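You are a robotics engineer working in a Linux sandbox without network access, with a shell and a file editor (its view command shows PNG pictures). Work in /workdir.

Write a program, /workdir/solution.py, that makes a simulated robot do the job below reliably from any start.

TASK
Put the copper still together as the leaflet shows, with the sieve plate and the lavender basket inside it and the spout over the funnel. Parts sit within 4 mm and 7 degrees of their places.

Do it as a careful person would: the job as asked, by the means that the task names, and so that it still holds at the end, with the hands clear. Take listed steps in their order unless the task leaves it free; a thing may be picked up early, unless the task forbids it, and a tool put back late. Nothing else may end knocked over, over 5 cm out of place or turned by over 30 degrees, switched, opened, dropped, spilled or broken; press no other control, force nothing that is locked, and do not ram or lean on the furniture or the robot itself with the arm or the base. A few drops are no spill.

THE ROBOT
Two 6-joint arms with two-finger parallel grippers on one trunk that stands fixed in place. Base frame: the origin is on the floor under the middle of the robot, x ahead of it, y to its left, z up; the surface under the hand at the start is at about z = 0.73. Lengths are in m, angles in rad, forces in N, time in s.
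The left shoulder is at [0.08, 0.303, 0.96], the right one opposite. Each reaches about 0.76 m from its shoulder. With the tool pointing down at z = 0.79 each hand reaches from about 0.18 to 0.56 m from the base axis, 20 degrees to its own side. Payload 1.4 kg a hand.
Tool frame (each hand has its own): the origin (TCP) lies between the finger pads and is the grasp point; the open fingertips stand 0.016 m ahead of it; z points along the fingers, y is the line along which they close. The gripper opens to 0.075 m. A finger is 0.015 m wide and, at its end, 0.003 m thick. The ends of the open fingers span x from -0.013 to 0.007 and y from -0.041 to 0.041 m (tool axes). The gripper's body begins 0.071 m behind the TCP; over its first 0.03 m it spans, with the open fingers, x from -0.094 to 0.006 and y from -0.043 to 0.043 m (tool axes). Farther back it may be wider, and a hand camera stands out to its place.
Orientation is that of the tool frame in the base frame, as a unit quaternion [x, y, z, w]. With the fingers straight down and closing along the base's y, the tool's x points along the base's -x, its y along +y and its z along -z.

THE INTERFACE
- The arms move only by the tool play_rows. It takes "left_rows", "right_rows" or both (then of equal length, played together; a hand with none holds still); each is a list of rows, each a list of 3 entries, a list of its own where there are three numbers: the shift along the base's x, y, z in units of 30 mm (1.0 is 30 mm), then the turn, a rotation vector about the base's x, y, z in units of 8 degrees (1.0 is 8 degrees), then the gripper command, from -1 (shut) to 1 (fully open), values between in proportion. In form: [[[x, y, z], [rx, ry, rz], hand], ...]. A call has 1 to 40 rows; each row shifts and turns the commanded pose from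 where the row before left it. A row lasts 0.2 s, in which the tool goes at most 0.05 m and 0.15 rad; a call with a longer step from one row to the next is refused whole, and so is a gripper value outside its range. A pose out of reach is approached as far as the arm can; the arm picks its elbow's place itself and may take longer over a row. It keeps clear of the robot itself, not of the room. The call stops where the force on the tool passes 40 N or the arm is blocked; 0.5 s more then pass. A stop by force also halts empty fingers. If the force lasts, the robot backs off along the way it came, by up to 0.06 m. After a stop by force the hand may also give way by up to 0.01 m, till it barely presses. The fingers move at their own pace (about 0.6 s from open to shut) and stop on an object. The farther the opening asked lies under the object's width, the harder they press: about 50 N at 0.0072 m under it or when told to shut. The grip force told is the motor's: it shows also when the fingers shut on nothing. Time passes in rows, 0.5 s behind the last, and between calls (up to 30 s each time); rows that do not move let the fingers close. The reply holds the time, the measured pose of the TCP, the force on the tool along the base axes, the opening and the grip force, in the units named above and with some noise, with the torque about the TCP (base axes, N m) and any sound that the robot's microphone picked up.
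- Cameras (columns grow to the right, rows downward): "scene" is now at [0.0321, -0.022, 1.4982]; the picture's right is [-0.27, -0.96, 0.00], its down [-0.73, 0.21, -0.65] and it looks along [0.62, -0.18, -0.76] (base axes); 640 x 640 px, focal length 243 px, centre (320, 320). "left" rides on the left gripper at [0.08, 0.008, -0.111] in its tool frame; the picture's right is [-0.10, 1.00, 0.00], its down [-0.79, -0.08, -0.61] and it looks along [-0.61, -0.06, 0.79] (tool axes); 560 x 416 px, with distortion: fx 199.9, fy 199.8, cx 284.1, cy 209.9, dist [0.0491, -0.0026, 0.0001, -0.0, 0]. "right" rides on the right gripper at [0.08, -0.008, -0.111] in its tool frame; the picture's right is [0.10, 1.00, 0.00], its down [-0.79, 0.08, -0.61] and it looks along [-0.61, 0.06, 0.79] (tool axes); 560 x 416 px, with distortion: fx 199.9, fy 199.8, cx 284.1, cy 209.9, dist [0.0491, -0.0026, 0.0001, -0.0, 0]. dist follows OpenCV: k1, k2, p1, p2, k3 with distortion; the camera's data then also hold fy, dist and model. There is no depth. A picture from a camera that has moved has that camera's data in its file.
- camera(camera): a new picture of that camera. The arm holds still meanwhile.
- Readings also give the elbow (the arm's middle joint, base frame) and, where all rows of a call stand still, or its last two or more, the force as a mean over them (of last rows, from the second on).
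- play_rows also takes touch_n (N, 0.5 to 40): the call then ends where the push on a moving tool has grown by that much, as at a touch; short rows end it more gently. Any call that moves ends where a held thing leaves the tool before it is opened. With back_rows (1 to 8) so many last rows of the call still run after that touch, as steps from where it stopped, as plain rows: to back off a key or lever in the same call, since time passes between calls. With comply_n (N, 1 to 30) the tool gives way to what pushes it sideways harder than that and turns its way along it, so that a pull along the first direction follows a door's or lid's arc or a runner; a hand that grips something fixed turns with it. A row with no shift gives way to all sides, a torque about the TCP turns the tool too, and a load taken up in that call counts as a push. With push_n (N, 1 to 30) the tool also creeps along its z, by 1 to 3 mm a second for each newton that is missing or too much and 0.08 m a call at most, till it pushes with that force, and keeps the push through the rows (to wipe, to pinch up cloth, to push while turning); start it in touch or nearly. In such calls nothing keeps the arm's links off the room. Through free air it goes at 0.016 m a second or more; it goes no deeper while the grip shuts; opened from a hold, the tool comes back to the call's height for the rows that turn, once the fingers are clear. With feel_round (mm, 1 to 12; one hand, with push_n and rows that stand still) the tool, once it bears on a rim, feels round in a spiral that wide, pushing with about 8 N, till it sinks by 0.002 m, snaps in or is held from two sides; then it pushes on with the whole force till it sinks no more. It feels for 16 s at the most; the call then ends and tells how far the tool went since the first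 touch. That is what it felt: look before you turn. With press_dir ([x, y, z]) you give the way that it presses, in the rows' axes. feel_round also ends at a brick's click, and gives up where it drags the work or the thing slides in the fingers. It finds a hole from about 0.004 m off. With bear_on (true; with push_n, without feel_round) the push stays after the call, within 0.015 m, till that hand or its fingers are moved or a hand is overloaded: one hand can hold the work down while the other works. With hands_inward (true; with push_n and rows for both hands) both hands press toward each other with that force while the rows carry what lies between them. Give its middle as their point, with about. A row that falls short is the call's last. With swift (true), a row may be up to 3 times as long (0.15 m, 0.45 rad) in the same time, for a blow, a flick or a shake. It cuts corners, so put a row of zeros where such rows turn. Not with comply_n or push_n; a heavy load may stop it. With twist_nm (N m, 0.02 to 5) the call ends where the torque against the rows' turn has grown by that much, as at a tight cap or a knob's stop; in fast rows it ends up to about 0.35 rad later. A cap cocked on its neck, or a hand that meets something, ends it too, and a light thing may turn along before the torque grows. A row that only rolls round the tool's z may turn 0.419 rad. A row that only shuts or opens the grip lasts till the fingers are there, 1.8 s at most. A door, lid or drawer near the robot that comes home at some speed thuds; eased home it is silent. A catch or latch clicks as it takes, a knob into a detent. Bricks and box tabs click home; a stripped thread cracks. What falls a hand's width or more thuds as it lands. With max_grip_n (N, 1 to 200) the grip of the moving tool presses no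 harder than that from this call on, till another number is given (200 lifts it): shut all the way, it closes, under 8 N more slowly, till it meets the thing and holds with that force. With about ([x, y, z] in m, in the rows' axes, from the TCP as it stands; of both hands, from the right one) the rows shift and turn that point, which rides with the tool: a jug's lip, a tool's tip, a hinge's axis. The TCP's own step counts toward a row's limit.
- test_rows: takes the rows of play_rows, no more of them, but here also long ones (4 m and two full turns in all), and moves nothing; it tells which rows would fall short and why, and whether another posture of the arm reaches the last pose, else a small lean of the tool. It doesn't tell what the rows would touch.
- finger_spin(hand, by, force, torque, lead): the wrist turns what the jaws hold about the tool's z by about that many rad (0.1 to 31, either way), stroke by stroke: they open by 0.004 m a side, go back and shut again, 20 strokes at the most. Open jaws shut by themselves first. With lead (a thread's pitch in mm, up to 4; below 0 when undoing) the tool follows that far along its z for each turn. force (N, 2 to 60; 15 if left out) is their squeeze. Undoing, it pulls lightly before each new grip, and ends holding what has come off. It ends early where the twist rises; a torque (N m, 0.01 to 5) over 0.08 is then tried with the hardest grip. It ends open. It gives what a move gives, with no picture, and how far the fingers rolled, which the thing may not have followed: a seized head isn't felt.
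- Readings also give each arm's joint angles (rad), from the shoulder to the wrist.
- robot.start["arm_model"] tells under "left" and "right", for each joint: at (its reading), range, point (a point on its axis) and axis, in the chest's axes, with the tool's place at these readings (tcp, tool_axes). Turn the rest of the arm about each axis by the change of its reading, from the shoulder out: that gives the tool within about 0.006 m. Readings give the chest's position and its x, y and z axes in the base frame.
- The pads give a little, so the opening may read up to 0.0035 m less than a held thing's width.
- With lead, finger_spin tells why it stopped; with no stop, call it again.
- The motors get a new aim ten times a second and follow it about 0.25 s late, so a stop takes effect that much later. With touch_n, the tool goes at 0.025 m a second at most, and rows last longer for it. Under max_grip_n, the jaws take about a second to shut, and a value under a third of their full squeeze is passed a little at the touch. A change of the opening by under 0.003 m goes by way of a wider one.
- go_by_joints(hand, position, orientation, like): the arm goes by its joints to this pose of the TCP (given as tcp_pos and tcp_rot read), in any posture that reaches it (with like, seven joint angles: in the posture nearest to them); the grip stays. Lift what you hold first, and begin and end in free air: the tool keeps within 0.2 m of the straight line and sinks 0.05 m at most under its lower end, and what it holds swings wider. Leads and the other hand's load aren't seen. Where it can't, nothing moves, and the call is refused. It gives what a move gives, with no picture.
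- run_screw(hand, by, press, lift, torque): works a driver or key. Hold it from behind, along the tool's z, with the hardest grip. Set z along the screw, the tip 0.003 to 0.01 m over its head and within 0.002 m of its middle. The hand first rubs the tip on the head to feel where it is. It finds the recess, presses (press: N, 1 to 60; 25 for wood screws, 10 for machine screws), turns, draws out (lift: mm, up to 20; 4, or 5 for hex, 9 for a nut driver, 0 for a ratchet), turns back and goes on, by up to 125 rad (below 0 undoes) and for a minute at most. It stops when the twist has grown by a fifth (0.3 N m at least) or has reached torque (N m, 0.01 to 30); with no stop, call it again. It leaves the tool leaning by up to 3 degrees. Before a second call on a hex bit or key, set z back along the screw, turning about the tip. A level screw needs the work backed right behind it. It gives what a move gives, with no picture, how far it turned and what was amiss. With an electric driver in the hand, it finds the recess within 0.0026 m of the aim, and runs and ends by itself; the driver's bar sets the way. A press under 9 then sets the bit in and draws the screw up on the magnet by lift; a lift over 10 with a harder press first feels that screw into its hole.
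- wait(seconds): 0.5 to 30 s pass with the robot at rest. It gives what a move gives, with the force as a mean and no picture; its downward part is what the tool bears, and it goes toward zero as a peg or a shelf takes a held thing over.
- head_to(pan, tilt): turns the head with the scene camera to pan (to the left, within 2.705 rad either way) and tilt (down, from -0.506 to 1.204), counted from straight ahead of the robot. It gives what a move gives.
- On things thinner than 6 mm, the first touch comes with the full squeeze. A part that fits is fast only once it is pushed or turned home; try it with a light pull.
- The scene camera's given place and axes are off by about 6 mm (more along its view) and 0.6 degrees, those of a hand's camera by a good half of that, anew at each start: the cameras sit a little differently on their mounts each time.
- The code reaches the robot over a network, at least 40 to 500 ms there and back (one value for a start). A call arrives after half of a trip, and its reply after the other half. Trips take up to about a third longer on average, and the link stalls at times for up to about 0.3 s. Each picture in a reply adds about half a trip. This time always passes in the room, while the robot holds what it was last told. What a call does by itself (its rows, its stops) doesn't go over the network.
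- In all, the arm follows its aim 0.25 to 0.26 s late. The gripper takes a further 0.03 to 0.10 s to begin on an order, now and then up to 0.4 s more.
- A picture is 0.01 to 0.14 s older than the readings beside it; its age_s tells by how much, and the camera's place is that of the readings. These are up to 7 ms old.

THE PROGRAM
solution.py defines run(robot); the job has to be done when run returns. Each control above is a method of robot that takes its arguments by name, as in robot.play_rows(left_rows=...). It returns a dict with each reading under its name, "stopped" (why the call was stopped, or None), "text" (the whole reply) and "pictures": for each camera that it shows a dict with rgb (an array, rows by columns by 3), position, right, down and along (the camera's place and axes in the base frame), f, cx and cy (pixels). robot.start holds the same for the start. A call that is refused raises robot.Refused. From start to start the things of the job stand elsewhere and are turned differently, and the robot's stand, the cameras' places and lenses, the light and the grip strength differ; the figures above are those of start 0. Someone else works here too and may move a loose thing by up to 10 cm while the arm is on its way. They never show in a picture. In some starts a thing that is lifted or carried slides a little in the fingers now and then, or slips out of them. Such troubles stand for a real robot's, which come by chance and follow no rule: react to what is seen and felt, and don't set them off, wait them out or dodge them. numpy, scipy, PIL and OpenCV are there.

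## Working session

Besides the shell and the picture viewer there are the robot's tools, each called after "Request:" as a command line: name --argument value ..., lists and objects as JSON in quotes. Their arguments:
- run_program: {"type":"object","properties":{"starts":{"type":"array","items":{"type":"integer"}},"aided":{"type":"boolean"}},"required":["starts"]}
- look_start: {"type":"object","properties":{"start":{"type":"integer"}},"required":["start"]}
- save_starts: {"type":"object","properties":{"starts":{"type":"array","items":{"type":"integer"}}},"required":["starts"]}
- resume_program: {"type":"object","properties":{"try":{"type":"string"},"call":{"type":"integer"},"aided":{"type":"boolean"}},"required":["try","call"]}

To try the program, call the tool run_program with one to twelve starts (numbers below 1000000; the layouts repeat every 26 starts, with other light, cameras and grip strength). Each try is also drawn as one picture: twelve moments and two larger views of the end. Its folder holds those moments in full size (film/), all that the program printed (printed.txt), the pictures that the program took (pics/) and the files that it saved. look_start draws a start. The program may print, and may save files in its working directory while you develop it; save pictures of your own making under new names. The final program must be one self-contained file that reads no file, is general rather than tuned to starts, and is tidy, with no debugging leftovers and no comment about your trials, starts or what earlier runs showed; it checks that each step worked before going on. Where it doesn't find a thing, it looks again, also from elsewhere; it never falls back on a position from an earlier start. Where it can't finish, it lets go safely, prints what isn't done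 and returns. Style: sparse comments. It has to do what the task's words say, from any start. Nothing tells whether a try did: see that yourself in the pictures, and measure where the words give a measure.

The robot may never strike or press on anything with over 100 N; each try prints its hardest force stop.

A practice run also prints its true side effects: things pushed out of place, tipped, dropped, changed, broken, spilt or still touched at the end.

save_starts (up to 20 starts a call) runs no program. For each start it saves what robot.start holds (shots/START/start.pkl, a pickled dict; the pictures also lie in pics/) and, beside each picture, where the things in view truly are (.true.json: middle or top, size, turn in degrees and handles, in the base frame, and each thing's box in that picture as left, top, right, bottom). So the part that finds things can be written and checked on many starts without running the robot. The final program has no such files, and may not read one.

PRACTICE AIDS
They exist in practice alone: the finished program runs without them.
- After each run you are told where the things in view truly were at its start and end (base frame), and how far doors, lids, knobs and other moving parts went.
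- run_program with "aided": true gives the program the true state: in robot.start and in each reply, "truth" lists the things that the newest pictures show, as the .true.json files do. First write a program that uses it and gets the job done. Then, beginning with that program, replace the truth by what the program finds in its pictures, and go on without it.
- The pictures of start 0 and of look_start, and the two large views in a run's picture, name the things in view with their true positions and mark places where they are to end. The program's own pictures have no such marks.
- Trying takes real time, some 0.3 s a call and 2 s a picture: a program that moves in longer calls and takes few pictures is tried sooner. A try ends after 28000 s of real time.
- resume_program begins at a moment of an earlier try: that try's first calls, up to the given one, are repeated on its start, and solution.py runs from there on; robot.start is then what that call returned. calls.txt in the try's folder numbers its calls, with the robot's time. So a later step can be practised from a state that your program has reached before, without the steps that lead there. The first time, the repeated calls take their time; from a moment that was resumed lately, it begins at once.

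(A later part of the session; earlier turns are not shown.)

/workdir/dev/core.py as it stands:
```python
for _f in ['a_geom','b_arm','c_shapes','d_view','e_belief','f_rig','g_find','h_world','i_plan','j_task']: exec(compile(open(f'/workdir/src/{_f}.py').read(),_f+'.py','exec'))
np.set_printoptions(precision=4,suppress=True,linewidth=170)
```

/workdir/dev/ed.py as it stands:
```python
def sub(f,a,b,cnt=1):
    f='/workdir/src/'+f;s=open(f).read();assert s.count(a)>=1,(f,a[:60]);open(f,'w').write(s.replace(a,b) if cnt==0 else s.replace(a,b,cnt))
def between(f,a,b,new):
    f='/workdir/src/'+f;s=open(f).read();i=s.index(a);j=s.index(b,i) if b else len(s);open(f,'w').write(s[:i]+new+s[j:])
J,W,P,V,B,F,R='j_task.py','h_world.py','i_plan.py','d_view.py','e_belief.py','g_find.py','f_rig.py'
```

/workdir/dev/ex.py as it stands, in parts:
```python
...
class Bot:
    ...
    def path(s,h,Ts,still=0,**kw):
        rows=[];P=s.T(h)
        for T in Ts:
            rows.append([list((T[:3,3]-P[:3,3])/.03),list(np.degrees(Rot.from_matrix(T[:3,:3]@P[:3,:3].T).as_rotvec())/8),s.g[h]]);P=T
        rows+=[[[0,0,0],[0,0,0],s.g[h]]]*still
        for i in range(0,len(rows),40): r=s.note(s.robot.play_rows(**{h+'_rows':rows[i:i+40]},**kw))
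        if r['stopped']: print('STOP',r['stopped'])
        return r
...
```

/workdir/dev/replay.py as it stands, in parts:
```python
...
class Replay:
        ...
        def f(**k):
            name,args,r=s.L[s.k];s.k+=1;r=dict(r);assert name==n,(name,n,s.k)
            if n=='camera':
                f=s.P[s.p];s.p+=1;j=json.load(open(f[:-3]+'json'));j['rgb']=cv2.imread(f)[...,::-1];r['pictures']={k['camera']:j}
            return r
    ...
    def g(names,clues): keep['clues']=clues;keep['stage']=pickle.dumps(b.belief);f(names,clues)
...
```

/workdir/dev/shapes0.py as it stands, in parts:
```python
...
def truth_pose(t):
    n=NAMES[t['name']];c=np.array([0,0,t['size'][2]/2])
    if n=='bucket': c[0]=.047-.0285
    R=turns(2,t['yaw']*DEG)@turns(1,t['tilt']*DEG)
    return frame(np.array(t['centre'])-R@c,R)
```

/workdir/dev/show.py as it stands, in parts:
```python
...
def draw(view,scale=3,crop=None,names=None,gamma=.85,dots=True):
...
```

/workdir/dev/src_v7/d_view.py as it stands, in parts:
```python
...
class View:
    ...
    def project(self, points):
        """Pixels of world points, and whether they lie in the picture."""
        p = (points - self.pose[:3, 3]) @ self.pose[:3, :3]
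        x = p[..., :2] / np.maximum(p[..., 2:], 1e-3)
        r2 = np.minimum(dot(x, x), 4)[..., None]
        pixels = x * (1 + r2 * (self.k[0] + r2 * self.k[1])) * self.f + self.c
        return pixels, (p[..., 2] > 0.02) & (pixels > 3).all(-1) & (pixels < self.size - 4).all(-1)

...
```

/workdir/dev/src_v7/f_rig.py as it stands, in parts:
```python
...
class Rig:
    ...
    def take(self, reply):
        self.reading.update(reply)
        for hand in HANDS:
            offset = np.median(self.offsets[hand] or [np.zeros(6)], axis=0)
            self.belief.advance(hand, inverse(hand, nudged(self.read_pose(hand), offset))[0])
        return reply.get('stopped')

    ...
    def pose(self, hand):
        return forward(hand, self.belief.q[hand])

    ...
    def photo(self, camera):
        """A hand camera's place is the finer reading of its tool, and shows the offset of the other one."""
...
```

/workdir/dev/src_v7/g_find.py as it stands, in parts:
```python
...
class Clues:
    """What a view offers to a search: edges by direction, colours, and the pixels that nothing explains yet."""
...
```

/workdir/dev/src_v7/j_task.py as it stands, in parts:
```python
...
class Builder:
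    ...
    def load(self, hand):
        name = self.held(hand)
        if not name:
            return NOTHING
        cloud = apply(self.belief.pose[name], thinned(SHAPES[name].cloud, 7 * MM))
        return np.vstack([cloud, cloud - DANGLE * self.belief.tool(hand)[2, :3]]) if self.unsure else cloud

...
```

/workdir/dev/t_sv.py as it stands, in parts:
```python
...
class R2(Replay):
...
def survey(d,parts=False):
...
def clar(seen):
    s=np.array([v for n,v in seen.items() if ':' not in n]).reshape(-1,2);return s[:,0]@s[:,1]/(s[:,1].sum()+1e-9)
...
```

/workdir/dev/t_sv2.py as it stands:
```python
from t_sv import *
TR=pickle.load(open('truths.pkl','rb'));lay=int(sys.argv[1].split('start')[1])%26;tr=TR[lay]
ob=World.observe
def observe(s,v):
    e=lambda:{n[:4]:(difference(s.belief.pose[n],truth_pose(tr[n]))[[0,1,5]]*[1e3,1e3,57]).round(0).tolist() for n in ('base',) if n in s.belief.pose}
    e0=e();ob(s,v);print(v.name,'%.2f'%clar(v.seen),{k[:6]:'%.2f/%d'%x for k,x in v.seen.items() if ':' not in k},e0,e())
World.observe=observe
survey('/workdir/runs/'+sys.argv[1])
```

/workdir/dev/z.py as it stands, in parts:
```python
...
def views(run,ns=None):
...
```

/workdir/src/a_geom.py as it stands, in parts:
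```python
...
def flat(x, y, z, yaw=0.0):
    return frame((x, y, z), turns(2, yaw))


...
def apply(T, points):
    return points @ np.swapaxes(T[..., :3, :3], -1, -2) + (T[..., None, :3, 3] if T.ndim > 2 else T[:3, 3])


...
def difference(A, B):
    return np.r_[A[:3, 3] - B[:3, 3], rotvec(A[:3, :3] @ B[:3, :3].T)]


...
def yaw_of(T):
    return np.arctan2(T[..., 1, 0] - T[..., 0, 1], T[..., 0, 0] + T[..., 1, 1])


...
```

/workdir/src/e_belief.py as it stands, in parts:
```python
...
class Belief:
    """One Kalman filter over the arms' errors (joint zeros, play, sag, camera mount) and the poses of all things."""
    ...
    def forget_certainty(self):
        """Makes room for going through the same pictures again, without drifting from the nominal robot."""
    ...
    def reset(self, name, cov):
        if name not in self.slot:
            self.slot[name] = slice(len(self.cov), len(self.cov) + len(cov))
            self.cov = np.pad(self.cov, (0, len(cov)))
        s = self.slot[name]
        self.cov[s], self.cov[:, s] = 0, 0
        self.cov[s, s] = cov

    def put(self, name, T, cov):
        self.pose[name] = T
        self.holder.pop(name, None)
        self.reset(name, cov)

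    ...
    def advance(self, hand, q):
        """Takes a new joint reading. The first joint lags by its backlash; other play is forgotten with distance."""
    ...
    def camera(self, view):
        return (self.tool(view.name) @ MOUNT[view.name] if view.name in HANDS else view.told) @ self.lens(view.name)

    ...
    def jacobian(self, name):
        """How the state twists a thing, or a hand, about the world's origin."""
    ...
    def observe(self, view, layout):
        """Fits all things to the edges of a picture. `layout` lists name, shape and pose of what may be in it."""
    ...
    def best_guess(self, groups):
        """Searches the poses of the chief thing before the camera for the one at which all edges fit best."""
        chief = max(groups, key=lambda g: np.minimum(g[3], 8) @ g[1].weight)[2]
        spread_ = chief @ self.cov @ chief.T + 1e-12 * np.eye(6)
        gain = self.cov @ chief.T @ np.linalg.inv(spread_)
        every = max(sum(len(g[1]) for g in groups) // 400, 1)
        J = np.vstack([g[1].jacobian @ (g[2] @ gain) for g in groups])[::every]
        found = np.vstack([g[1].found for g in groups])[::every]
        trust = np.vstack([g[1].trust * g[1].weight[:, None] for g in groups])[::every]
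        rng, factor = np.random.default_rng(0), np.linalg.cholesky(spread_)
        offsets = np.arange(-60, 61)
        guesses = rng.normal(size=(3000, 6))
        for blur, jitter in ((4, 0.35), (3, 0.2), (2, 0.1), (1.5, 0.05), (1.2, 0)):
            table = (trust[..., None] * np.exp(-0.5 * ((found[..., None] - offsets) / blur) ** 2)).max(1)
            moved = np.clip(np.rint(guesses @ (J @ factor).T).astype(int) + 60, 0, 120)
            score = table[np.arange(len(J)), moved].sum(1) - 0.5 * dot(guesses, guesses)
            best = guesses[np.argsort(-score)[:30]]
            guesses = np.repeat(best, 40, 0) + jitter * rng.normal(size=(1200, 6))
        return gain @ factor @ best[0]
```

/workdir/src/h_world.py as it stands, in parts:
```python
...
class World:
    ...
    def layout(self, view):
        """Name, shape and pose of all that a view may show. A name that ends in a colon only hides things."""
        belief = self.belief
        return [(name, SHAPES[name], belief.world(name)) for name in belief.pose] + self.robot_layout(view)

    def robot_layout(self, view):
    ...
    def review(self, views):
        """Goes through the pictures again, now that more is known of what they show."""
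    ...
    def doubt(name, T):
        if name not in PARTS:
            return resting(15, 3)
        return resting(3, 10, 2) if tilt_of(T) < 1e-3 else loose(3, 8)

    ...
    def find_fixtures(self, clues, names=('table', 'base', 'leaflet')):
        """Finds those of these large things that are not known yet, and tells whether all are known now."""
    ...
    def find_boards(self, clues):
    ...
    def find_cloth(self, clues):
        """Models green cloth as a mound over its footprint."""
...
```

```bash
cd /workdir; cat src/g_find.py src/f_rig.py src/b_arm.py
```

```text
# ---------------------------------------------------------------- finding things

SUPPORTS = ('table', 'base', 'boiler board', 'cooler board')
TELLTALES = ({WALNUT}, {COPPER}, {PURPLE, BLUE, BRASS}, {BLACK, PINE, WHITE})


def grid(centre, half, step, levels):
    xs, ys = (c + np.arange(-round(h / step), round(h / step) + 1) * step for c, h in zip(centre, half))
    return np.stack(np.meshgrid(xs, ys, levels, indexing='ij'), -1)


class Clues:
    """What a view offers to a search: edges by direction, colours, and the pixels that nothing explains yet."""

    def __init__(self, view):
        self.view, self.bins = view, view.tint_bins(cv2.blur(view.rgb, (2, 2)) if view.name in HANDS else view.rgb)
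        gx, gy = gradients(view)
        xx, xy, yy = dot(gx, gx), dot(gx, gy), dot(gy, gy)
        across = [np.sqrt(np.maximum(c * c * xx + 2 * c * s * xy + s * s * yy, 0)).astype(np.float32)
                  for c, s in turns(2, np.arange(8) * np.pi / 8)[:, :2, 0]]
        strength = (np.maximum(across[d] - 1.5 * across[d - 4], 0) for d in range(8))
        self.edges = np.array([cv2.dilate((255 * e / (e + 10)).astype(np.uint8), np.ones((3, 3))) for e in strength])
        self.busy = np.clip(np.sqrt(xx + yy) / 15 - 0.3, 0, 1)
        self.green = cv2.blur(LIKENESS[GREEN][self.bins], (5, 5)) > 0.7
        self.free = None

    def explain(self, layout):
        view = self.view
        view.blockers, free = layout, 1 - cv2.dilate(self.green.astype(np.uint8), np.ones((5, 5)))
        for name, shape, T in layout:
            if name in SUPPORTS:
                for p in Outline(view, shape, T, name, 2).pixels:
                    cv2.circle(free, p.round().astype(int), 2, 0, -1)
            if view.may_show(shape, T):
                for hull in shape.hulls[name in SUPPORTS:]:
                    corners = cv2.convexHull(view.project(apply(T, hull))[0].round().astype(np.int32))
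                    cv2.fillConvexPoly(free, corners, 0)
                    cv2.polylines(free, [corners], True, 0, 2)
        self.free = free

    def interest(self, shape, points):
        """How much unexplained detail in the shape's colours lies where these points show, and whether they show."""
        colours = next(list(c & shape.colours) for c in TELLTALES if c & shape.colours)
        detail = 1 if WALNUT in colours else self.busy + 0.15 * (1 - LIKENESS[[GREY, PINE]].max(0)[self.bins])
        image = (LIKENESS[colours].max(0) ** 3)[self.bins] * self.free * detail
        blur = min(shape.radius / 4, 0.01) * self.view.f[0] / (self.view.pose[2, 3] - TABLE + 0.05)
        image, room = (cv2.GaussianBlur(a.astype(np.float32), (0, 0), blur) for a in (image, self.free))
        pixels, inside = self.view.project(points)
        x, y = np.moveaxis(pixels.astype(int) * inside[..., None], -1, 0)
        return np.sqrt(image[y, x] / (room[y, x] + 0.05)), inside * room[y, x]

    def scan(self, shape, T, shifts):
        """The evidence for the shape at each small shift from a pose."""
        outline = Outline(self.view, shape, T, spacing=3, alone=True)
        centre, (width, height) = apply(T, shape.centre), self.view.size
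        moves = np.rint(self.view.project(centre + shifts)[0] - self.view.project(centre)[0]).astype(int) @ (1, width)
        on, near, far = ((np.rint(outline.pixels + s * outline.normal).astype(int) @ (1, width) + moves[:, None])
                         .clip(0, width * height - 1) for s in (0, -2, 2))
        direction = np.rint(np.arctan2(*outline.normal.T[::-1]) * 8 / np.pi).astype(int) % 8
        fits = self.edges.reshape(8, -1)[direction, on] / np.float32(255)
        for at, colour in ((near, outline.rows[:, 12]), (far, outline.rows[:, 13])):
            fits *= 0.15 + 0.85 * LIKENESS[colour.astype(int), self.bins.ravel()[at]]
        return ((fits - 0.2) * self.free.ravel()[on]) @ outline.weight


def fit(shape, T, prior, views):
    """Refines a pose on the edges of several views. Returns it with its support and the number of edges behind that."""
    total, firm = np.zeros(6), np.linalg.inv(prior)
    for reach, blurs in ((6, (3, 2, 1.5)), (3, (1.5, 1, 0.8)), (2, (0.8, 0.7))):
        outlines = [o.search(reach) for o in (Outline(view, shape, T) for view in views) if len(o)]
        slopes, step = [o.jacobian @ lever(apply(T, shape.centre)) for o in outlines], np.zeros(6)
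        for blur in blurs:
            H, b = firm.copy(), -firm @ (total + step)
            for outline, J in zip(outlines, slopes):
                sure, miss = outline.match(J @ step, blur)
                H, b = H + 0.5 * (J.T * sure) @ J / blur ** 2, b + 0.5 * (J.T * sure) @ miss / blur ** 2
            step += np.linalg.solve(H, b)
        T, total = nudged(T @ frame(shape.centre), step) @ frame(-shape.centre), total + step
    weight = sum(o.weight.sum() for o in outlines)
    return T, sum(o.match(J @ step, 0.8)[0].sum() for o, J in zip(outlines, slopes)) / (weight + 10), weight


def seeds(shape, clues, places, count, tried=()):
    """The most promising of these places (x, y, level, 3) for the middle of a shape."""
    values, shares = zip(*(c.interest(shape, places) for c in clues))
    score = (np.sum(np.multiply(values, shares), 0) / (np.sum(shares, 0) + 0.7)).max(2)
    score = cv2.GaussianBlur(score, (0, 0), 70 * shape.radius, borderType=cv2.BORDER_CONSTANT)
    found = []
    while len(found) < count and score.max() > 0:
        best = places[np.unravel_index(score.argmax(), score.shape)][0, :2]
        score[norm(places[:, :, 0, :2] - best, axis=-1) < 0.015 + min(shape.radius / 3, 0.02)] = 0
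        if all(norm(best - spot) > 0.008 for spot in tried):
            found.append(best)
    return found


def ground_map(clues, places, worth, unexplained=True):
    """The mean worth of the colours that the views show at these places."""
    total, weight = 0, 0.05
    for clue in clues:
        pixels, inside = clue.view.project(places)
        x, y = np.moveaxis(pixels.astype(int) * inside[..., None], -1, 0)
        counted = clue.free[y, x] | (clue.green[y, x] & (not unexplained))
        share = inside * counted * 0.3 / norm(places - clue.view.pose[:3, 3], axis=-1)
        total, weight = total + share * worth[clue.bins[y, x]], weight + share
    return total / weight


def best_patch(values, places, half):
    """Middle and rotation of the rectangle that covers the most value on a grid."""
    step, options = norm(places[1, 0] - places[0, 0]), []
    cells = grid((0, 0), [norm(half)] * 2, step, [0])[:, :, 0]
    for R in spins(45, np.pi):
        kernel = (abs(cells @ R)[..., :2] < half).all(-1)
        score = cv2.filter2D(values, -1, kernel / kernel.sum(), borderType=cv2.BORDER_CONSTANT)
        options.append((score.max(), places.reshape(-1, 3)[score.argmax(), :2], R))
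    return max(options, key=lambda o: o[0])[1:]


def best_views(clues, point, count):
    def merit(clue):
        pixel, inside = clue.view.project(point)
        x, y = np.clip(pixel.astype(int), 8, clue.view.size - 8)
        return inside * (0.02 + clue.free[y - 8:y + 8, x - 8:x + 8].mean()) / norm(point - clue.view.pose[:3, 3])
    return [c for c in sorted(clues, key=merit, reverse=True)[:count] if merit(c) > 0]


def candidates(shape, clues, spots, rotations, floors, prior, keep, looks=5):
    """Fitted poses near these spots, as (support, edges, pose), best first."""
    reach, step = (0.012 + shape.radius / 5, 0.002) if shape.radius < 0.1 else (0.024, 0.004)
    rough, corners = [], np.vstack(shape.hulls)
    for spot in spots:
        shifts = grid((0, 0), (reach, reach), step, floors(spot)).reshape(-1, 3)
        views = best_views(clues, np.r_[spot, TABLE + shape.centre[2]], 3 if shape.radius < 0.1 else 4)
        for R in rotations if views else ():
            T = frame(np.r_[spot - (R @ shape.centre)[:2], TABLE - (corners @ R[2]).min()], R)
            score = sum(c.scan(shape, T, shifts) for c in views)
            rough.append((score.max(), shifted(T, shifts[score.argmax()])))
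    rough.sort(key=lambda r: -r[0])
    tried, fitted = [], []
    for score, T in rough:
        if len(tried) < keep and not any(norm(difference(T, U) * (1, 1, 1, 0.02, 0.02, 0.02)) < 0.007 for U in tried):
            tried.append(T)
            views = [c.view for c in best_views(clues, apply(T, shape.centre), looks)]
            T, support, weight = fit(shape, T, prior, views)
            fitted.append((support, weight, T))
    return sorted(fitted, key=lambda f: -f[0])


# ---------------------------------------------------------------- the robot

def from_quaternion(q):
    return rot(2 * np.arctan2(norm(q[:3]), q[3]) * unit(np.array(q[:3], float)))


class Rig:
    """The robot's controls. All moves are relative to the last reading, which also updates the belief."""

    def __init__(self, robot, belief):
        self.robot, self.belief, self.reading = robot, belief, {}
        self.opening, self.offsets = {hand: OPEN for hand in HANDS}, {hand: [] for hand in HANDS}
        self.take(robot.start)

    def take(self, reply):
        self.reading.update(reply)
        for hand in HANDS:
            offset = np.median(self.offsets[hand] or [np.zeros(6)], axis=0)
            self.belief.advance(hand, inverse(hand, nudged(self.read_pose(hand), offset))[0])
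        return reply.get('stopped')

    def read_pose(self, hand):
        return frame(self.reading[hand + '_tcp_pos'], from_quaternion(self.reading[hand + '_tcp_rot']))

    def width(self, hand):
        return self.reading[hand + '_grip_width']

    def push(self, hand):
        return self.reading.get(hand + '_mean force', self.reading[hand + '_contact_force'])[2]

    def pose(self, hand):
        return forward(hand, self.belief.q[hand])

    def play(self, hand, poses, still=2, **options):
        """Leads the hand through poses, one a row. Returns why it was stopped, if it was."""
        poses = [self.pose(hand), *poses]
        steps = [difference(b, a) for a, b in zip(poses, poses[1:])] + [np.zeros(6)] * still
        grip = float(np.clip(2 * self.opening[hand] / OPEN - 1, -1, 1))
        rows = [[(s[:3] / 0.03).tolist(), (s[3:] / (8 * DEG)).tolist(), grip] for s in steps]
        for first in range(0, len(rows), 40):
            try:
                stopped = self.take(self.robot.play_rows(**{hand + '_rows': rows[first:first + 40]}, **options))
            except self.robot.Refused as refusal:
                stopped = f'refused ({refusal})'
            if stopped:
                return stopped
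        return None

    def follow(self, hand, route, pace=0.035):
        """Moves along straight lines in joint space through these readings, easing in and out."""
        route = np.array([self.belief.q[hand], *route])
        leg, t = spread(abs(np.diff(route, axis=0)).max(1) + 1e-9, 0.004)
        poses = forward(hand, np.vstack([route[:1], route[leg] + np.diff(route, axis=0)[leg] * t[:, None], route[-1:]]))
        turn = norm(np.diff(poses[:, :3, :3], axis=0), axis=(1, 2)) / np.sqrt(2)
        shift = norm(np.diff(poses[:, :3, 3], axis=0), axis=1)
        run = np.r_[0, np.cumsum(np.maximum(shift, turn / 3.3) / pace)]
        speeds = np.minimum(np.arange(int(run[-1]) + 4) + 1, 3)
        marks = np.cumsum(np.minimum(speeds, speeds[::-1]))
        return self.play(hand, poses[np.searchsorted(run, marks / marks[-1] * run[-1]).clip(0, len(run) - 1)])

    def set_opening(self, hand, width, **options):
        self.opening[hand] = width
        return self.play(hand, [], **options)

    def turn_head(self, pan, tilt):
        self.take(self.robot.head_to(pan=pan, tilt=tilt))

    def photo(self, camera):
        """A hand camera's place is the finer reading of its tool, and shows the offset of the other one."""
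        view = View(camera, self.robot.camera(camera=camera)['pictures'][camera])
        if camera in HANDS:
            tool = view.told @ inv(MOUNT[camera])
            self.offsets[camera].append(difference(tool, self.read_pose(camera)))
            self.belief.advance(camera, inverse(camera, tool)[0])
        view.q, view.width = dict(self.belief.q), {hand: self.width(hand) for hand in HANDS}
        return view


# ---------------------------------------------------------------- the arms

HANDS = {'left': 1, 'right': -1}
DOWN = np.diag([-1.0, 1.0, -1.0])
UPPER_ARM, FOREARM, WRIST, TOOL = 0.264, np.array([0.245, 0, 0.06]), 0.074, np.array([0.044, 0, 0.1663])
LOWEST = np.array([-2.5, -1.53, 0.035, -1.535, -1.535, -2.059])
HIGHEST = np.array([2.5, 2.05, 3.05, 1.535, 1.535, 2.059])
OPEN = 0.075


def other(hand):
    return 'left' if hand == 'right' else 'right'


def root(hand):
    return np.array([0.06, 0.3 * HANDS[hand], 0.96])


def chain(hand, q):
    """For joint angles (..., 6): a point on each joint's axis, the axes and the tool's pose."""
    swing = turns(2, q[..., 0])
    shoulder = root(hand) + 0.02 * swing[..., 0]
    elbow = shoulder + UPPER_ARM * (swing @ turns(1, q[..., 1]))[..., 2]
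    pitch = elbow + swing @ turns(1, q[..., 1] + q[..., 2] - np.pi / 2) @ FOREARM
    link = swing @ turns(1, q[..., 1:4].sum(-1) - np.pi)
    wrist = pitch - WRIST * link[..., 2]
    flange = link @ turns(0, q[..., 4])
    R = flange @ turns(2, q[..., 5]) @ DOWN
    points = np.stack([root(hand) + 0 * wrist, shoulder, elbow, pitch, wrist, wrist], -2)
    axes = np.stack([swing[..., 2], swing[..., 1], swing[..., 1], swing[..., 1], link[..., 0], flange[..., 2]], -2)
    return points, axes, frame(wrist + R @ TOOL, R)


def forward(hand, q):
    return chain(hand, q)[2]


def inverse(hand, T):
    """Joint angles for tool poses (..., 4, 4) and how far they are from the nearest limit (below 0: out of reach)."""
    wrist = T[..., :3, 3] - T[..., :3, :3] @ TOOL - root(hand)
    swing = np.arctan2(wrist[..., 1], wrist[..., 0])
    M = turns(2, -swing) @ T[..., :3, :3] @ DOWN
    pitch = np.arctan2(M[..., 0, 2], M[..., 2, 2])
    r = np.hypot(wrist[..., 0], wrist[..., 1]) - 0.02 + WRIST * np.sin(pitch)
    z = wrist[..., 2] + WRIST * np.cos(pitch)
    fore = norm(FOREARM)
    cosine = (r * r + z * z - UPPER_ARM ** 2 - fore ** 2) / (2 * UPPER_ARM * fore)
    bend = np.arccos(np.clip(cosine, -1, 1))
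    shoulder = np.arctan2(r, z) - np.arctan2(fore * np.sin(bend), UPPER_ARM + fore * np.cos(bend))
    elbow = bend + np.arctan2(FOREARM[2], FOREARM[0])
    q = np.stack([swing, shoulder, elbow, pitch + np.pi - shoulder - elbow,
                  -np.arcsin(np.clip(M[..., 1, 2], -1, 1)), np.arctan2(M[..., 1, 0], M[..., 1, 1])], -1)
    return q, np.minimum(np.minimum(q - LOWEST, HIGHEST - q).min(-1), (bend - 0.25) / 2)


def sag(hand, q):
    """Columns for the ways an arm yields: joints 2 to 6 to gravity, and the elbow when it is nearly straight."""
    points, axes, T = chain(hand, q)
    torque = dot(cross(points[4] + T[:3, :3] @ (0.01, 0, 0.06) - points, -Z), axes)
    for j, mass in enumerate((0.6, 0.5, 0.3)):
        torque[:j + 2] += mass * dot(cross(points[j + 1:j + 3].mean(0) - points, -Z), axes)[:j + 2]
    return np.c_[np.diag(torque)[:, 1:], np.array([0, -0.5, 1, -0.5, 0, 0]) / (abs(q[2] - 0.24) ** 3 + 0.05)]


def pointing(azimuth, lean):
    """The tool leaning away from straight down towards an azimuth, its fingers closing level."""
    return turns(2, azimuth) @ turns(1, -np.asarray(lean)) @ DOWN


def camera_mount(side):
    axes = np.array([[-0.0973 * side, 0.9953, 0], [-0.7877, -0.0769 * side, -0.6113],
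                     [-0.6084, -0.0597 * side, 0.7914]])
    u, _, v = np.linalg.svd(axes.T)
    return frame((0.080, 0.008 * side, -0.1113), u @ v)


MOUNT = {hand: camera_mount(side) for hand, side in HANDS.items()}
```

```bash
cd /workdir/dev; export OMP_NUM_THREADS=1 OPENBLAS_NUM_THREADS=1; cat > t_sv3.py <<'E'
from t_sv import *
TR=pickle.load(open('truths.pkl','rb'));d='/workdir/runs/'+sys.argv[1];lay=int(sys.argv[1].split('start')[1])%26;tr=TR[lay]
rb=R2(d);rb.P=sorted(rb.P,key=lambda f:int(f.split('/')[-1].split('_')[0]));b=Builder(rb);W=b.world;views=[];b.note=lambda *a:0
while 1:
    n,k,r=rb.L[rb.k]
    if n!='camera': b.rig.take(getattr(rb,n)());continue
    v=b.rig.photo(k['camera']);views.append(v)
    if len(views)==1:
        v.fixed=v.blockers=W.robot_layout(v);c=[Clues(v)];W.find_fixtures(c);W.find_boards(c);W.find_cloth(c)
    elif v.name=='scene': break
B=b.belief
for n in B.pose:
    if n in tr: print(n,(difference(B.pose[n],truth_pose(tr[n]))*([1e3]*3+[57]*3)).round(0))
B0=copy.deepcopy(vars(B));ims=[]
for shift in (0,1):
    vars(B).update(copy.deepcopy(B0))
    if shift:
        G=truth_pose(tr['base'])@inv(B.pose['base'])
        for n in B.pose: B.pose[n]=G@B.pose[n]
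    B.forget_certainty()
    for n,T in B.pose.items(): B.reset(n,W.doubt(n,T))
    for v in views[shift:4]:
        for h in HANDS: B.advance(h,v.q[h])
        if v is views[1]: v.pose=B.camera(v);v.blockers=W.layout(v);ims.append(draw(v,1))
        W.observe(v);print(shift,v.name,'%.2f'%clar(v.seen),{k[:6]:'%.2f/%d'%x for k,x in v.seen.items() if ':' not in k},(difference(B.pose['base'],truth_pose(tr['base']))*([1e3]*3+[57]*3)).round(0))
        if v is views[1]: ims.append(draw(v,1))
    print((B.error['left'][ZEROS]/DEG).round(1),(B.error['left'][STAND]*([1e3]*3+[57]*3)).round(1),(B.error['scene']*([1e3]*3+[57]*3)).round(1))
cv2.imwrite('/workdir/pics/a.png',np.vstack([np.hstack(ims[:2]),np.hstack(ims[2:])]))
E
python t_sv3.py 022_start15
```

```text
base [ 27. -16.   0.   0.   0.   0.]
boiler board [  28.  -14.    0.    0.    0. -179.]
cooler board [ 29. -23.   0.   0.   0.  -1.]
0 scene 0.67 {'table': '0.65/223', 'base': '0.73/168', 'leafle': '0.66/185', 'boiler': '0.65/112', 'cooler': '0.65/109'} [ 30. -13.  -0.   0.  -0.  -0.]
relock 0.42 -> 0.39
0 left 0.42 {'table': '0.21/88', 'base': '0.39/173', 'leafle': '0.56/73', 'boiler': '0.50/171', 'cooler': '0.26/8'} [36. -6. -0. -0. -0. -1.]
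relock 0.37 -> 0.46
0 left 0.37 {'table': '0.18/71', 'base': '0.36/96', 'leafle': '0.52/78', 'boiler': '0.38/142'} [34. -7. -0.  0.  0. -1.]
relock 0.28 -> 0.33
0 left 0.28 {'table': '0.15/79', 'base': '0.05/16', 'leafle': '0.57/75', 'boiler': '0.19/97'} [34. -7. -0.  0.  0. -1.]
[ 2.4 -0.6 -0.7 -1.6 -2.7  0.7] [-14.4  -7.1  -3.7  -1.1  -0.2   0. ] [-9.1  0.9 17.   0.2 -0.   1.3]
1 left 0.69 {'table': '0.52/35', 'base': '0.79/161', 'leafle': '0.63/58', 'boiler': '0.64/187'} [-1.  0.  0.  0. -0. -1.]
1 left 0.68 {'table': '0.74/63', 'base': '0.77/85', 'leafle': '0.59/79', 'boiler': '0.65/137'} [-1. -0.  0. -0. -0. -1.]
1 left 0.60 {'table': '0.64/72', 'base': '0.76/8', 'leafle': '0.55/78', 'boiler': '0.59/82'} [-1. -0.  0. -0. -0. -1.]
[ 0.1 -0.   0.3  1.  -2.   0.8] [4.8 6.1 1.7 0.1 0.1 0. ] [0. 0. 0. 0. 0. 0.]
```

View /workdir/pics/a.png

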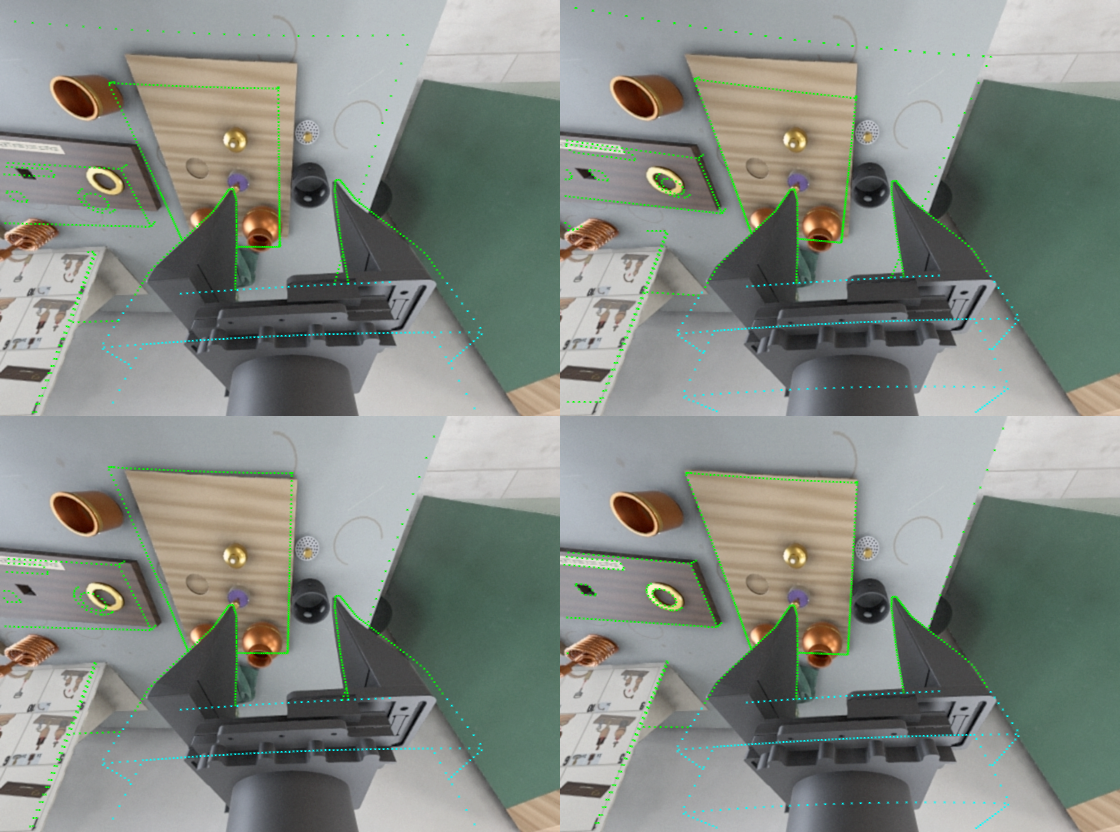

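```bash
cd /workdir/dev; export OMP_NUM_THREADS=1 OPENBLAS_NUM_THREADS=1; cat > t_sv4.py <<'E'
from t_sv import *
import time
TR=pickle.load(open('truths.pkl','rb'));d='/workdir/runs/'+sys.argv[1];lay=int(sys.argv[1].split('start')[1])%26;tr=TR[lay]
rb=R2(d);rb.P=sorted(rb.P,key=lambda f:int(f.split('/')[-1].split('_')[0]));b=Builder(rb);W=b.world;views=[];b.note=lambda *a:0
while 1:
    n,k,r=rb.L[rb.k]
    if n!='camera': b.rig.take(getattr(rb,n)());continue
    v=b.rig.photo(k['camera']);views.append(v)
    if len(views)==1:
        v.fixed=v.blockers=W.robot_layout(v);c=[Clues(v)];W.find_fixtures(c);W.find_boards(c);W.find_cloth(c)
    elif v.name=='scene': break
B=b.belief;B0=copy.deepcopy(vars(B))
G=truth_pose(tr['base'])@inv(B.pose['base'])
for n in B.pose: B.pose[n]=G@B.pose[n]
W.review(views[1:2]);v=views[1];good={n:inv(v.pose)@B.pose[n] for n in B.pose}
vars(B).update(copy.deepcopy(B0))
bg=Belief.best_guess
def spy(s,groups):
    if groups[0][1].view is not v: return bg(s,groups)
    chief = max(groups, key=lambda g: np.minimum(g[3], 8) @ g[1].weight);print('chief',chief[0],[(g[0],len(g[1]),g[3].mean().round(1),g[3].max().round(1)) for g in groups])
    step=bg(s,groups)
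    for name,o,A,doubt,fl in groups:
        if name in good:
            U=v.pose@good[name]@inv(B.pose[name]);tru=dot(v.project(apply(U,o.points))[0]-o.pixels,o.normal)
            tw=np.linalg.lstsq(o.jacobian,tru,rcond=None)[0]
            mv=o.jacobian@A@step
            f=lambda m,bl:(o.trust*np.exp(-.5*((o.found-m[:,None])/bl)**2)).max(1)@o.weight
            print(name,'true move %.0f..%.0f'%(tru.min(),tru.max()),'lin resid %.1f'%np.std(tru-o.jacobian@tw),'score true %.0f found %.0f'%(f(tru,2),f(mv,2)))
    return step
Belief.best_guess=spy
W.review(views[:2])
E
python t_sv4.py 022_start15
```

```text
chief boiler board [('table', 57, np.float64(15.2), np.float64(20.0)), ('base', 148, np.float64(13.5), np.float64(19.5)), ('leaflet', 56, np.float64(17.7), np.float64(20.0)), ('boiler board', 201, np.float64(10.3), np.float64(18.3)), ('left:1', 90, np.float64(4.9), np.float64(8.7)), ('left:-1', 87, np.float64(4.6), np.float64(7.7))]
table true move -11..33 lin resid 0.0 score true 10 found 7
base true move -26..26 lin resid 0.0 score true 76 found 25
leaflet true move 1..9 lin resid 0.0 score true 36 found 35
boiler board true move -27..23 lin resid 0.1 score true 51 found 54
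chief boiler board [('table', 57, np.float64(17.5), np.float64(20.0)), ('base', 148, np.float64(17.9), np.float64(20.0)), ('leaflet', 56, np.float64(19.9), np.float64(20.0)), ('boiler board', 201, np.float64(14.2), np.float64(20.0)), ('left:1', 90, np.float64(5.1), np.float64(9.1)), ('left:-1', 87, np.float64(4.8), np.float64(8.1))]
table true move -11..33 lin resid 0.0 score true 10 found 4
base true move -26..26 lin resid 0.0 score true 76 found 29
leaflet true move 1..9 lin resid 0.0 score true 36 found 35
boiler board true move -27..23 lin resid 0.1 score true 51 found 51
relock 0.41 -> 0.43
```

```bash
cd /workdir/dev; export OMP_NUM_THREADS=1 OPENBLAS_NUM_THREADS=1; python - <<'E'
from ed import *
between(B,"        rng, factor = np.random.default_rng(0)",None,'''        rng, factor, offsets = np.random.default_rng(0), np.linalg.cholesky(spread_), np.arange(-60, 61)
        _, scales, axes = np.linalg.svd(J @ factor, full_matrices=False)
        factor, guesses = factor @ axes.T, 1.3 * rng.normal(size=(8000, 6))
        for blur, keep in ((6, 200), (4.5, 100), (3, 50), (2, 30), (1.5, 20), (1.2, 1)):
            table = (trust[..., None] * np.exp(-0.5 * ((found[..., None] - offsets) / blur) ** 2)).max(1)
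            moved = np.clip(np.rint(guesses @ (J @ factor).T).astype(int) + 60, 0, 120)
            score = table[np.arange(len(J)), moved].sum(1) - 0.5 * dot(guesses, guesses)
            best, jitter = guesses[np.argsort(-score)[:keep]], blur / np.hypot(3 * scales / np.sqrt(len(J)), 2 * blur)
            guesses = np.vstack([best, np.repeat(best, 20, 0) + jitter * rng.normal(size=(20 * keep, 6))])
        return gain @ factor @ best[0]
''')
E
cat > t_sv5.py <<'E'
"""first lock of each hand with the head camera made wrong on purpose"""
from t_sv import *
import time
core.DEBUG=False
TR=pickle.load(open('truths.pkl','rb'));rng=np.random.default_rng(1);ok=[];t0=time.time()
for run in sys.argv[2:]:
    f='/tmp/sv5_%s.pkl'%run
    if not os.path.exists(f):
        b,views=survey('/workdir/runs/'+run);B=b.belief;tr=TR[b.rig.robot.layout]
        G=flat(*truth_pose(tr['base'])[:3,3],yaw_of(truth_pose(tr['base'])))@inv(flat(*B.pose['base'][:3,3],yaw_of(B.pose['base'])))
        pickle.dump((views,dict(B.pose),G),open(f,'wb'))
    views,pose,G=pickle.load(open(f,'rb'));rel=[inv(v.pose)@pose['base'] for v in views];cl=[clar(v.seen) for v in views];sc=views[0].pose;o=''
    kr=next(k for k,v in enumerate(views) if v.name=='right')
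    for k in (1,1,1,kr):
        W=World();B=W.belief;a=rng.uniform(0,6.3);S=flat(*float(sys.argv[1])*MM*np.array([np.cos(a),np.sin(a)]),0,0)@G
        for n,T in pose.items(): B.put(n,S@T,W.doubt(n,T))
        views[0].told=S@sc
        W.review([views[0],views[k]]);v=views[k]
        e=np.linalg.norm(difference(v.pose@rel[k],B.pose['base'])*[1,1,1,.1,.1,.1])*1e3;ok.append(e<6)
        o+=' | e%.0f c%.2f/%.2f%s'%(e,clar(v.seen),cl[k],' BAD'*int(e>=6))
    print(run,o,flush=True)
print(np.mean(ok),time.time()-t0)
E
python t_sv2.py 022_start15 | cut -c1-200 | head -20; (python t_sv5.py 30 $(cat runsA) > /tmp/o1.txt 2>&1 & python t_sv5.py 30 $(cat runsB) > /tmp/o2.txt 2>&1; wait); cat /tmp/o1.txt /tmp/o2.txt
```

```text
scene 0.68 {'table': '0.66/222', 'base': '0.75/161', 'leafle': '0.67/185', 'boiler': '0.65/112', 'cooler': '0.66/121'} {'base': [27.0, -16.0, 0.0]} {'base': [28.0, -13.0, -0.0]}
relock 0.43 -> 0.42
left 0.43 {'table': '0.27/86', 'base': '0.44/171', 'leafle': '0.58/69', 'boiler': '0.44/181', 'cooler': '0.23/8'} {'base': [28.0, -13.0, -0.0]} {'base': [34.0, -8.0, -1.0]}
relock 0.38 -> 0.49
left 0.38 {'table': '0.20/71', 'base': '0.47/120', 'leafle': '0.54/78', 'boiler': '0.32/171'} {'base': [34.0, -8.0, -1.0]} {'base': [30.0, -10.0, -1.0]}
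relock 0.27 -> 0.42
left 0.27 {'table': '0.19/78', 'base': '0.10/19', 'leafle': '0.57/75', 'boiler': '0.17/121'} {'base': [30.0, -10.0, -1.0]} {'base': [31.0, -9.0, -1.0]}
relock 0.26 -> 0.53
left 0.53 {'table': '0.13/55', 'base': '0.66/128', 'leafle': '0.60/124', 'boiler': '0.72/69', 'cooler': '0.31/80'} {'base': [31.0, -9.0, -1.0]} {'base': [31.0, -9.0, -1.0]}
relock 0.41 -> 0.66
left 0.66 {'table': '0.54/59', 'base': '0.79/346', 'leafle': '0.42/83', 'boiler': '0.48/113', 'cooler': '0.70/116'} {'base': [31.0, -9.0, -1.0]} {'base': [31.0, -9.0, -2.0]}
left 0.53 {'table': '0.21/70', 'base': '0.73/257', 'leafle': '0.23/19', 'boiler': '0.31/153', 'cooler': '0.60/98'} {'base': [31.0, -9.0, -2.0]} {'base': [29.0, -9.0, -2.0]}
right 0.61 {'table': '0.21/54', 'base': '0.74/258', 'leafle': '0.63/43', 'boiler': '0.53/84', 'cooler': '0.59/156'} {'base': [29.0, -9.0, -2.0]} {'base': [22.0, -8.0, -2.0]}
right 0.65 {'table': '0.53/38', 'base': '0.80/350', 'leafle': '0.27/91', 'boiler': '0.52/84', 'cooler': '0.63/155'} {'base': [22.0, -8.0, -2.0]} {'base': [23.0, -6.0, -2.0]}
right 0.54 {'table': '0.44/37', 'base': '0.81/89', 'leafle': '0.23/89', 'boiler': '0.73/37', 'cooler': '0.55/108'} {'base': [23.0, -6.0, -2.0]} {'base': [23.0, -7.0, -2.0]}
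right 0.55 {'table': '0.12/30', 'leafle': '0.67/58', 'cooler': '0.60/122'} {'base': [23.0, -7.0, -2.0]} {'base': [23.0, -6.0, -2.0]}
right 0.53 {'table': '0.27/40', 'base': '0.59/29', 'leafle': '0.35/88', 'cooler': '0.68/169'} {'base': [23.0, -6.0, -2.0]} {'base': [23.0, -6.0, -2.0]}
right 0.57 {'table': '0.20/34', 'base': '0.72/103', 'leafle': '0.26/40', 'cooler': '0.61/203'} {'base': [23.0, -6.0, -2.0]} {'base': [23.0, -6.0, -2.0]}
scene 0.67 {'table': '0.66/218', 'base': '0.74/164', 'leafle': '0.62/185', 'boiler': '0.64/117', 'cooler': '0.70/127'} {'base': [23.0, -6.0, -2.0]} {'base': [23.0, -6.0, -2.0]}
scene 0.67 {'table': '0.67/219', 'base': '0.73/168', 'leafle': '0.63/189', 'boiler': '0.65/121', 'cooler': '0.66/118'} {'base': [23.0, -6.0, -2.0]} {'base': [26.0, -5.0, -2.0]}
019_start0  | e0 c0.69/0.69 | e0 c0.70/0.69 | e0 c0.69/0.69 | e5 c0.53/0.62
019_start1  | e1 c0.63/0.59 | e1 c0.58/0.59 | e1 c0.66/0.59 | e1 c0.70/0.69
019_start12  | e2 c0.62/0.63 | e9 c0.55/0.63 BAD | e22 c0.43/0.63 BAD | e2 c0.63/0.64
019_start13  | e3 c0.60/0.61 | e1 c0.61/0.61 | e3 c0.58/0.61 | e1 c0.67/0.68
019_start14  | e1 c0.65/0.65 | e2 c0.66/0.65 | e1 c0.66/0.65 | e1 c0.71/0.71
019_start3  | e2 c0.59/0.59 | e3 c0.60/0.59 | e2 c0.60/0.59 | e1 c0.70/0.68
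019_start8  | e1 c0.63/0.62 | e1 c0.63/0.62 | e0 c0.63/0.62 | e0 c0.69/0.68
019_start9  | e3 c0.72/0.68 | e4 c0.63/0.68 | e2 c0.61/0.68 | e2 c0.69/0.68
022_start11  | e1 c0.65/0.68 | e1 c0.69/0.68 | e1 c0.65/0.68 | e0 c0.68/0.67
022_start15  | e33 c0.64/0.43 BAD | e34 c0.66/0.43 BAD | e34 c0.65/0.43 BAD | e3 c0.59/0.60
022_start17  | e1 c0.67/0.65 | e1 c0.66/0.65 | e1 c0.66/0.65 | e0 c0.68/0.67
024_start10  | e1 c0.59/0.55 | e1 c0.58/0.55 | e1 c0.58/0.55 | e1 c0.62/0.64
024_start16  | e1 c0.67/0.71 | e1 c0.71/0.71 | e1 c0.68/0.71 | e0 c0.71/0.70
0.9038461538461539 232.4048776626587
024_start18  | e1 c0.54/0.54 | e1 c0.56/0.54 | e1 c0.53/0.54 | e0 c0.64/0.63
024_start19  | e2 c0.65/0.61 | e2 c0.66/0.61 | e1 c0.66/0.61 | e0 c0.61/0.61
024_start20  | e2 c0.70/0.71 | e1 c0.71/0.71 | e21 c0.47/0.71 BAD | e0 c0.68/0.68
024_start21  | e1 c0.70/0.71 | e1 c0.70/0.71 | e1 c0.70/0.71 | e1 c0.61/0.64
024_start22  | e1 c0.62/0.61 | e1 c0.67/0.61 | e1 c0.71/0.61 | e0 c0.69/0.65
024_start23  | e1 c0.72/0.72 | e1 c0.71/0.72 | e2 c0.67/0.72 | e1 c0.65/0.66
025_start2  | e2 c0.59/0.59 | e2 c0.59/0.59 | e2 c0.58/0.59 | e1 c0.67/0.66
025_start24  | e1 c0.65/0.65 | e2 c0.67/0.65 | e1 c0.64/0.65 | e0 c0.68/0.66
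025_start25  | e1 c0.68/0.67 | e1 c0.68/0.67 | e1 c0.67/0.67 | e1 c0.66/0.64
025_start4  | e2 c0.59/0.60 | e2 c0.59/0.60 | e2 c0.59/0.60 | e1 c0.65/0.64
025_start5  | e1 c0.65/0.63 | e1 c0.67/0.63 | e1 c0.65/0.63 | e1 c0.68/0.66
025_start6  | e26 c0.39/0.68 BAD | e3 c0.61/0.68 | e2 c0.61/0.68 | e1 c0.69/0.66
026_start7  | e2 c0.58/0.57 | e1 c0.60/0.57 | e1 c0.58/0.57 | e1 c0.69/0.68
0.9615384615384616 228.54988408088684
```

```bash
cd /workdir/dev; export OMP_NUM_THREADS=1 OPENBLAS_NUM_THREADS=1; python - <<'E'
s=open('t_sv4.py').read()
s=s.replace("    return step\n","""    ch=chief[2];sp=ch@s.cov@ch.T;gain=s.cov@ch.T@np.linalg.inv(sp);fa=np.linalg.cholesky(sp);Js=[];ts=[]
    for name,o,A,doubt,fl in groups:
        if name in good:
            U=v.pose@good[name]@inv(B.pose[name]);ts.append(dot(v.project(apply(U,o.points))[0]-o.pixels,o.normal));Js.append(o.jacobian@A@gain@fa)
    Jx,t=np.vstack(Js),np.concatenate(ts);g=np.linalg.solve(Jx.T@Jx/20+np.eye(6),Jx.T@t/20);print('needs',g.round(1),norm(g),[np.std(a@g-c).round(1) for a,c in zip(Js,ts)],np.linalg.svd(Jx)[1]/np.sqrt(len(Jx)))
    return step
""")
open('t_sv4.py','w').write(s)
E
python t_sv4.py 022_start15
```

```text
chief boiler board [('table', 56, np.float64(15.5), np.float64(20.0)), ('base', 149, np.float64(13.5), np.float64(19.6)), ('leaflet', 54, np.float64(17.9), np.float64(20.0)), ('boiler board', 210, np.float64(10.2), np.float64(18.4)), ('left:1', 90, np.float64(4.9), np.float64(8.7)), ('left:-1', 87, np.float64(4.6), np.float64(7.7))]
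table true move -11..31 lin resid 0.0 score true 11 found 6
base true move -24..24 lin resid 0.0 score true 77 found 32
leaflet true move 2..10 lin resid 0.0 score true 35 found 35
boiler board true move -26..21 lin resid 0.1 score true 56 found 52
needs [-0.5  1.2 -0.8 -0.6 -0.2  2.9] 3.3448349226898797 [np.float64(1.8), np.float64(1.9), np.float64(1.3), np.float64(0.9)] [9.5174 7.7531 5.0266 1.8504 0.8427 0.5952]
chief boiler board [('table', 56, np.float64(17.6), np.float64(20.0)), ('base', 149, np.float64(17.9), np.float64(20.0)), ('leaflet', 54, np.float64(20.0), np.float64(20.0)), ('boiler board', 210, np.float64(14.0), np.float64(20.0)), ('left:1', 90, np.float64(5.1), np.float64(9.1)), ('left:-1', 87, np.float64(4.8), np.float64(8.1))]
table true move -11..31 lin resid 0.0 score true 11 found 5
base true move -24..24 lin resid 0.0 score true 77 found 30
leaflet true move 2..10 lin resid 0.0 score true 35 found 36
boiler board true move -26..21 lin resid 0.1 score true 56 found 54
needs [-0.4  1.  -0.5 -0.4 -0.2  1.8] 2.2357733701879163 [np.float64(1.7), np.float64(1.9), np.float64(1.3), np.float64(0.9)] [13.586  10.5201  6.207   2.3419  1.1363  0.9151]
relock 0.44 -> 0.41
```

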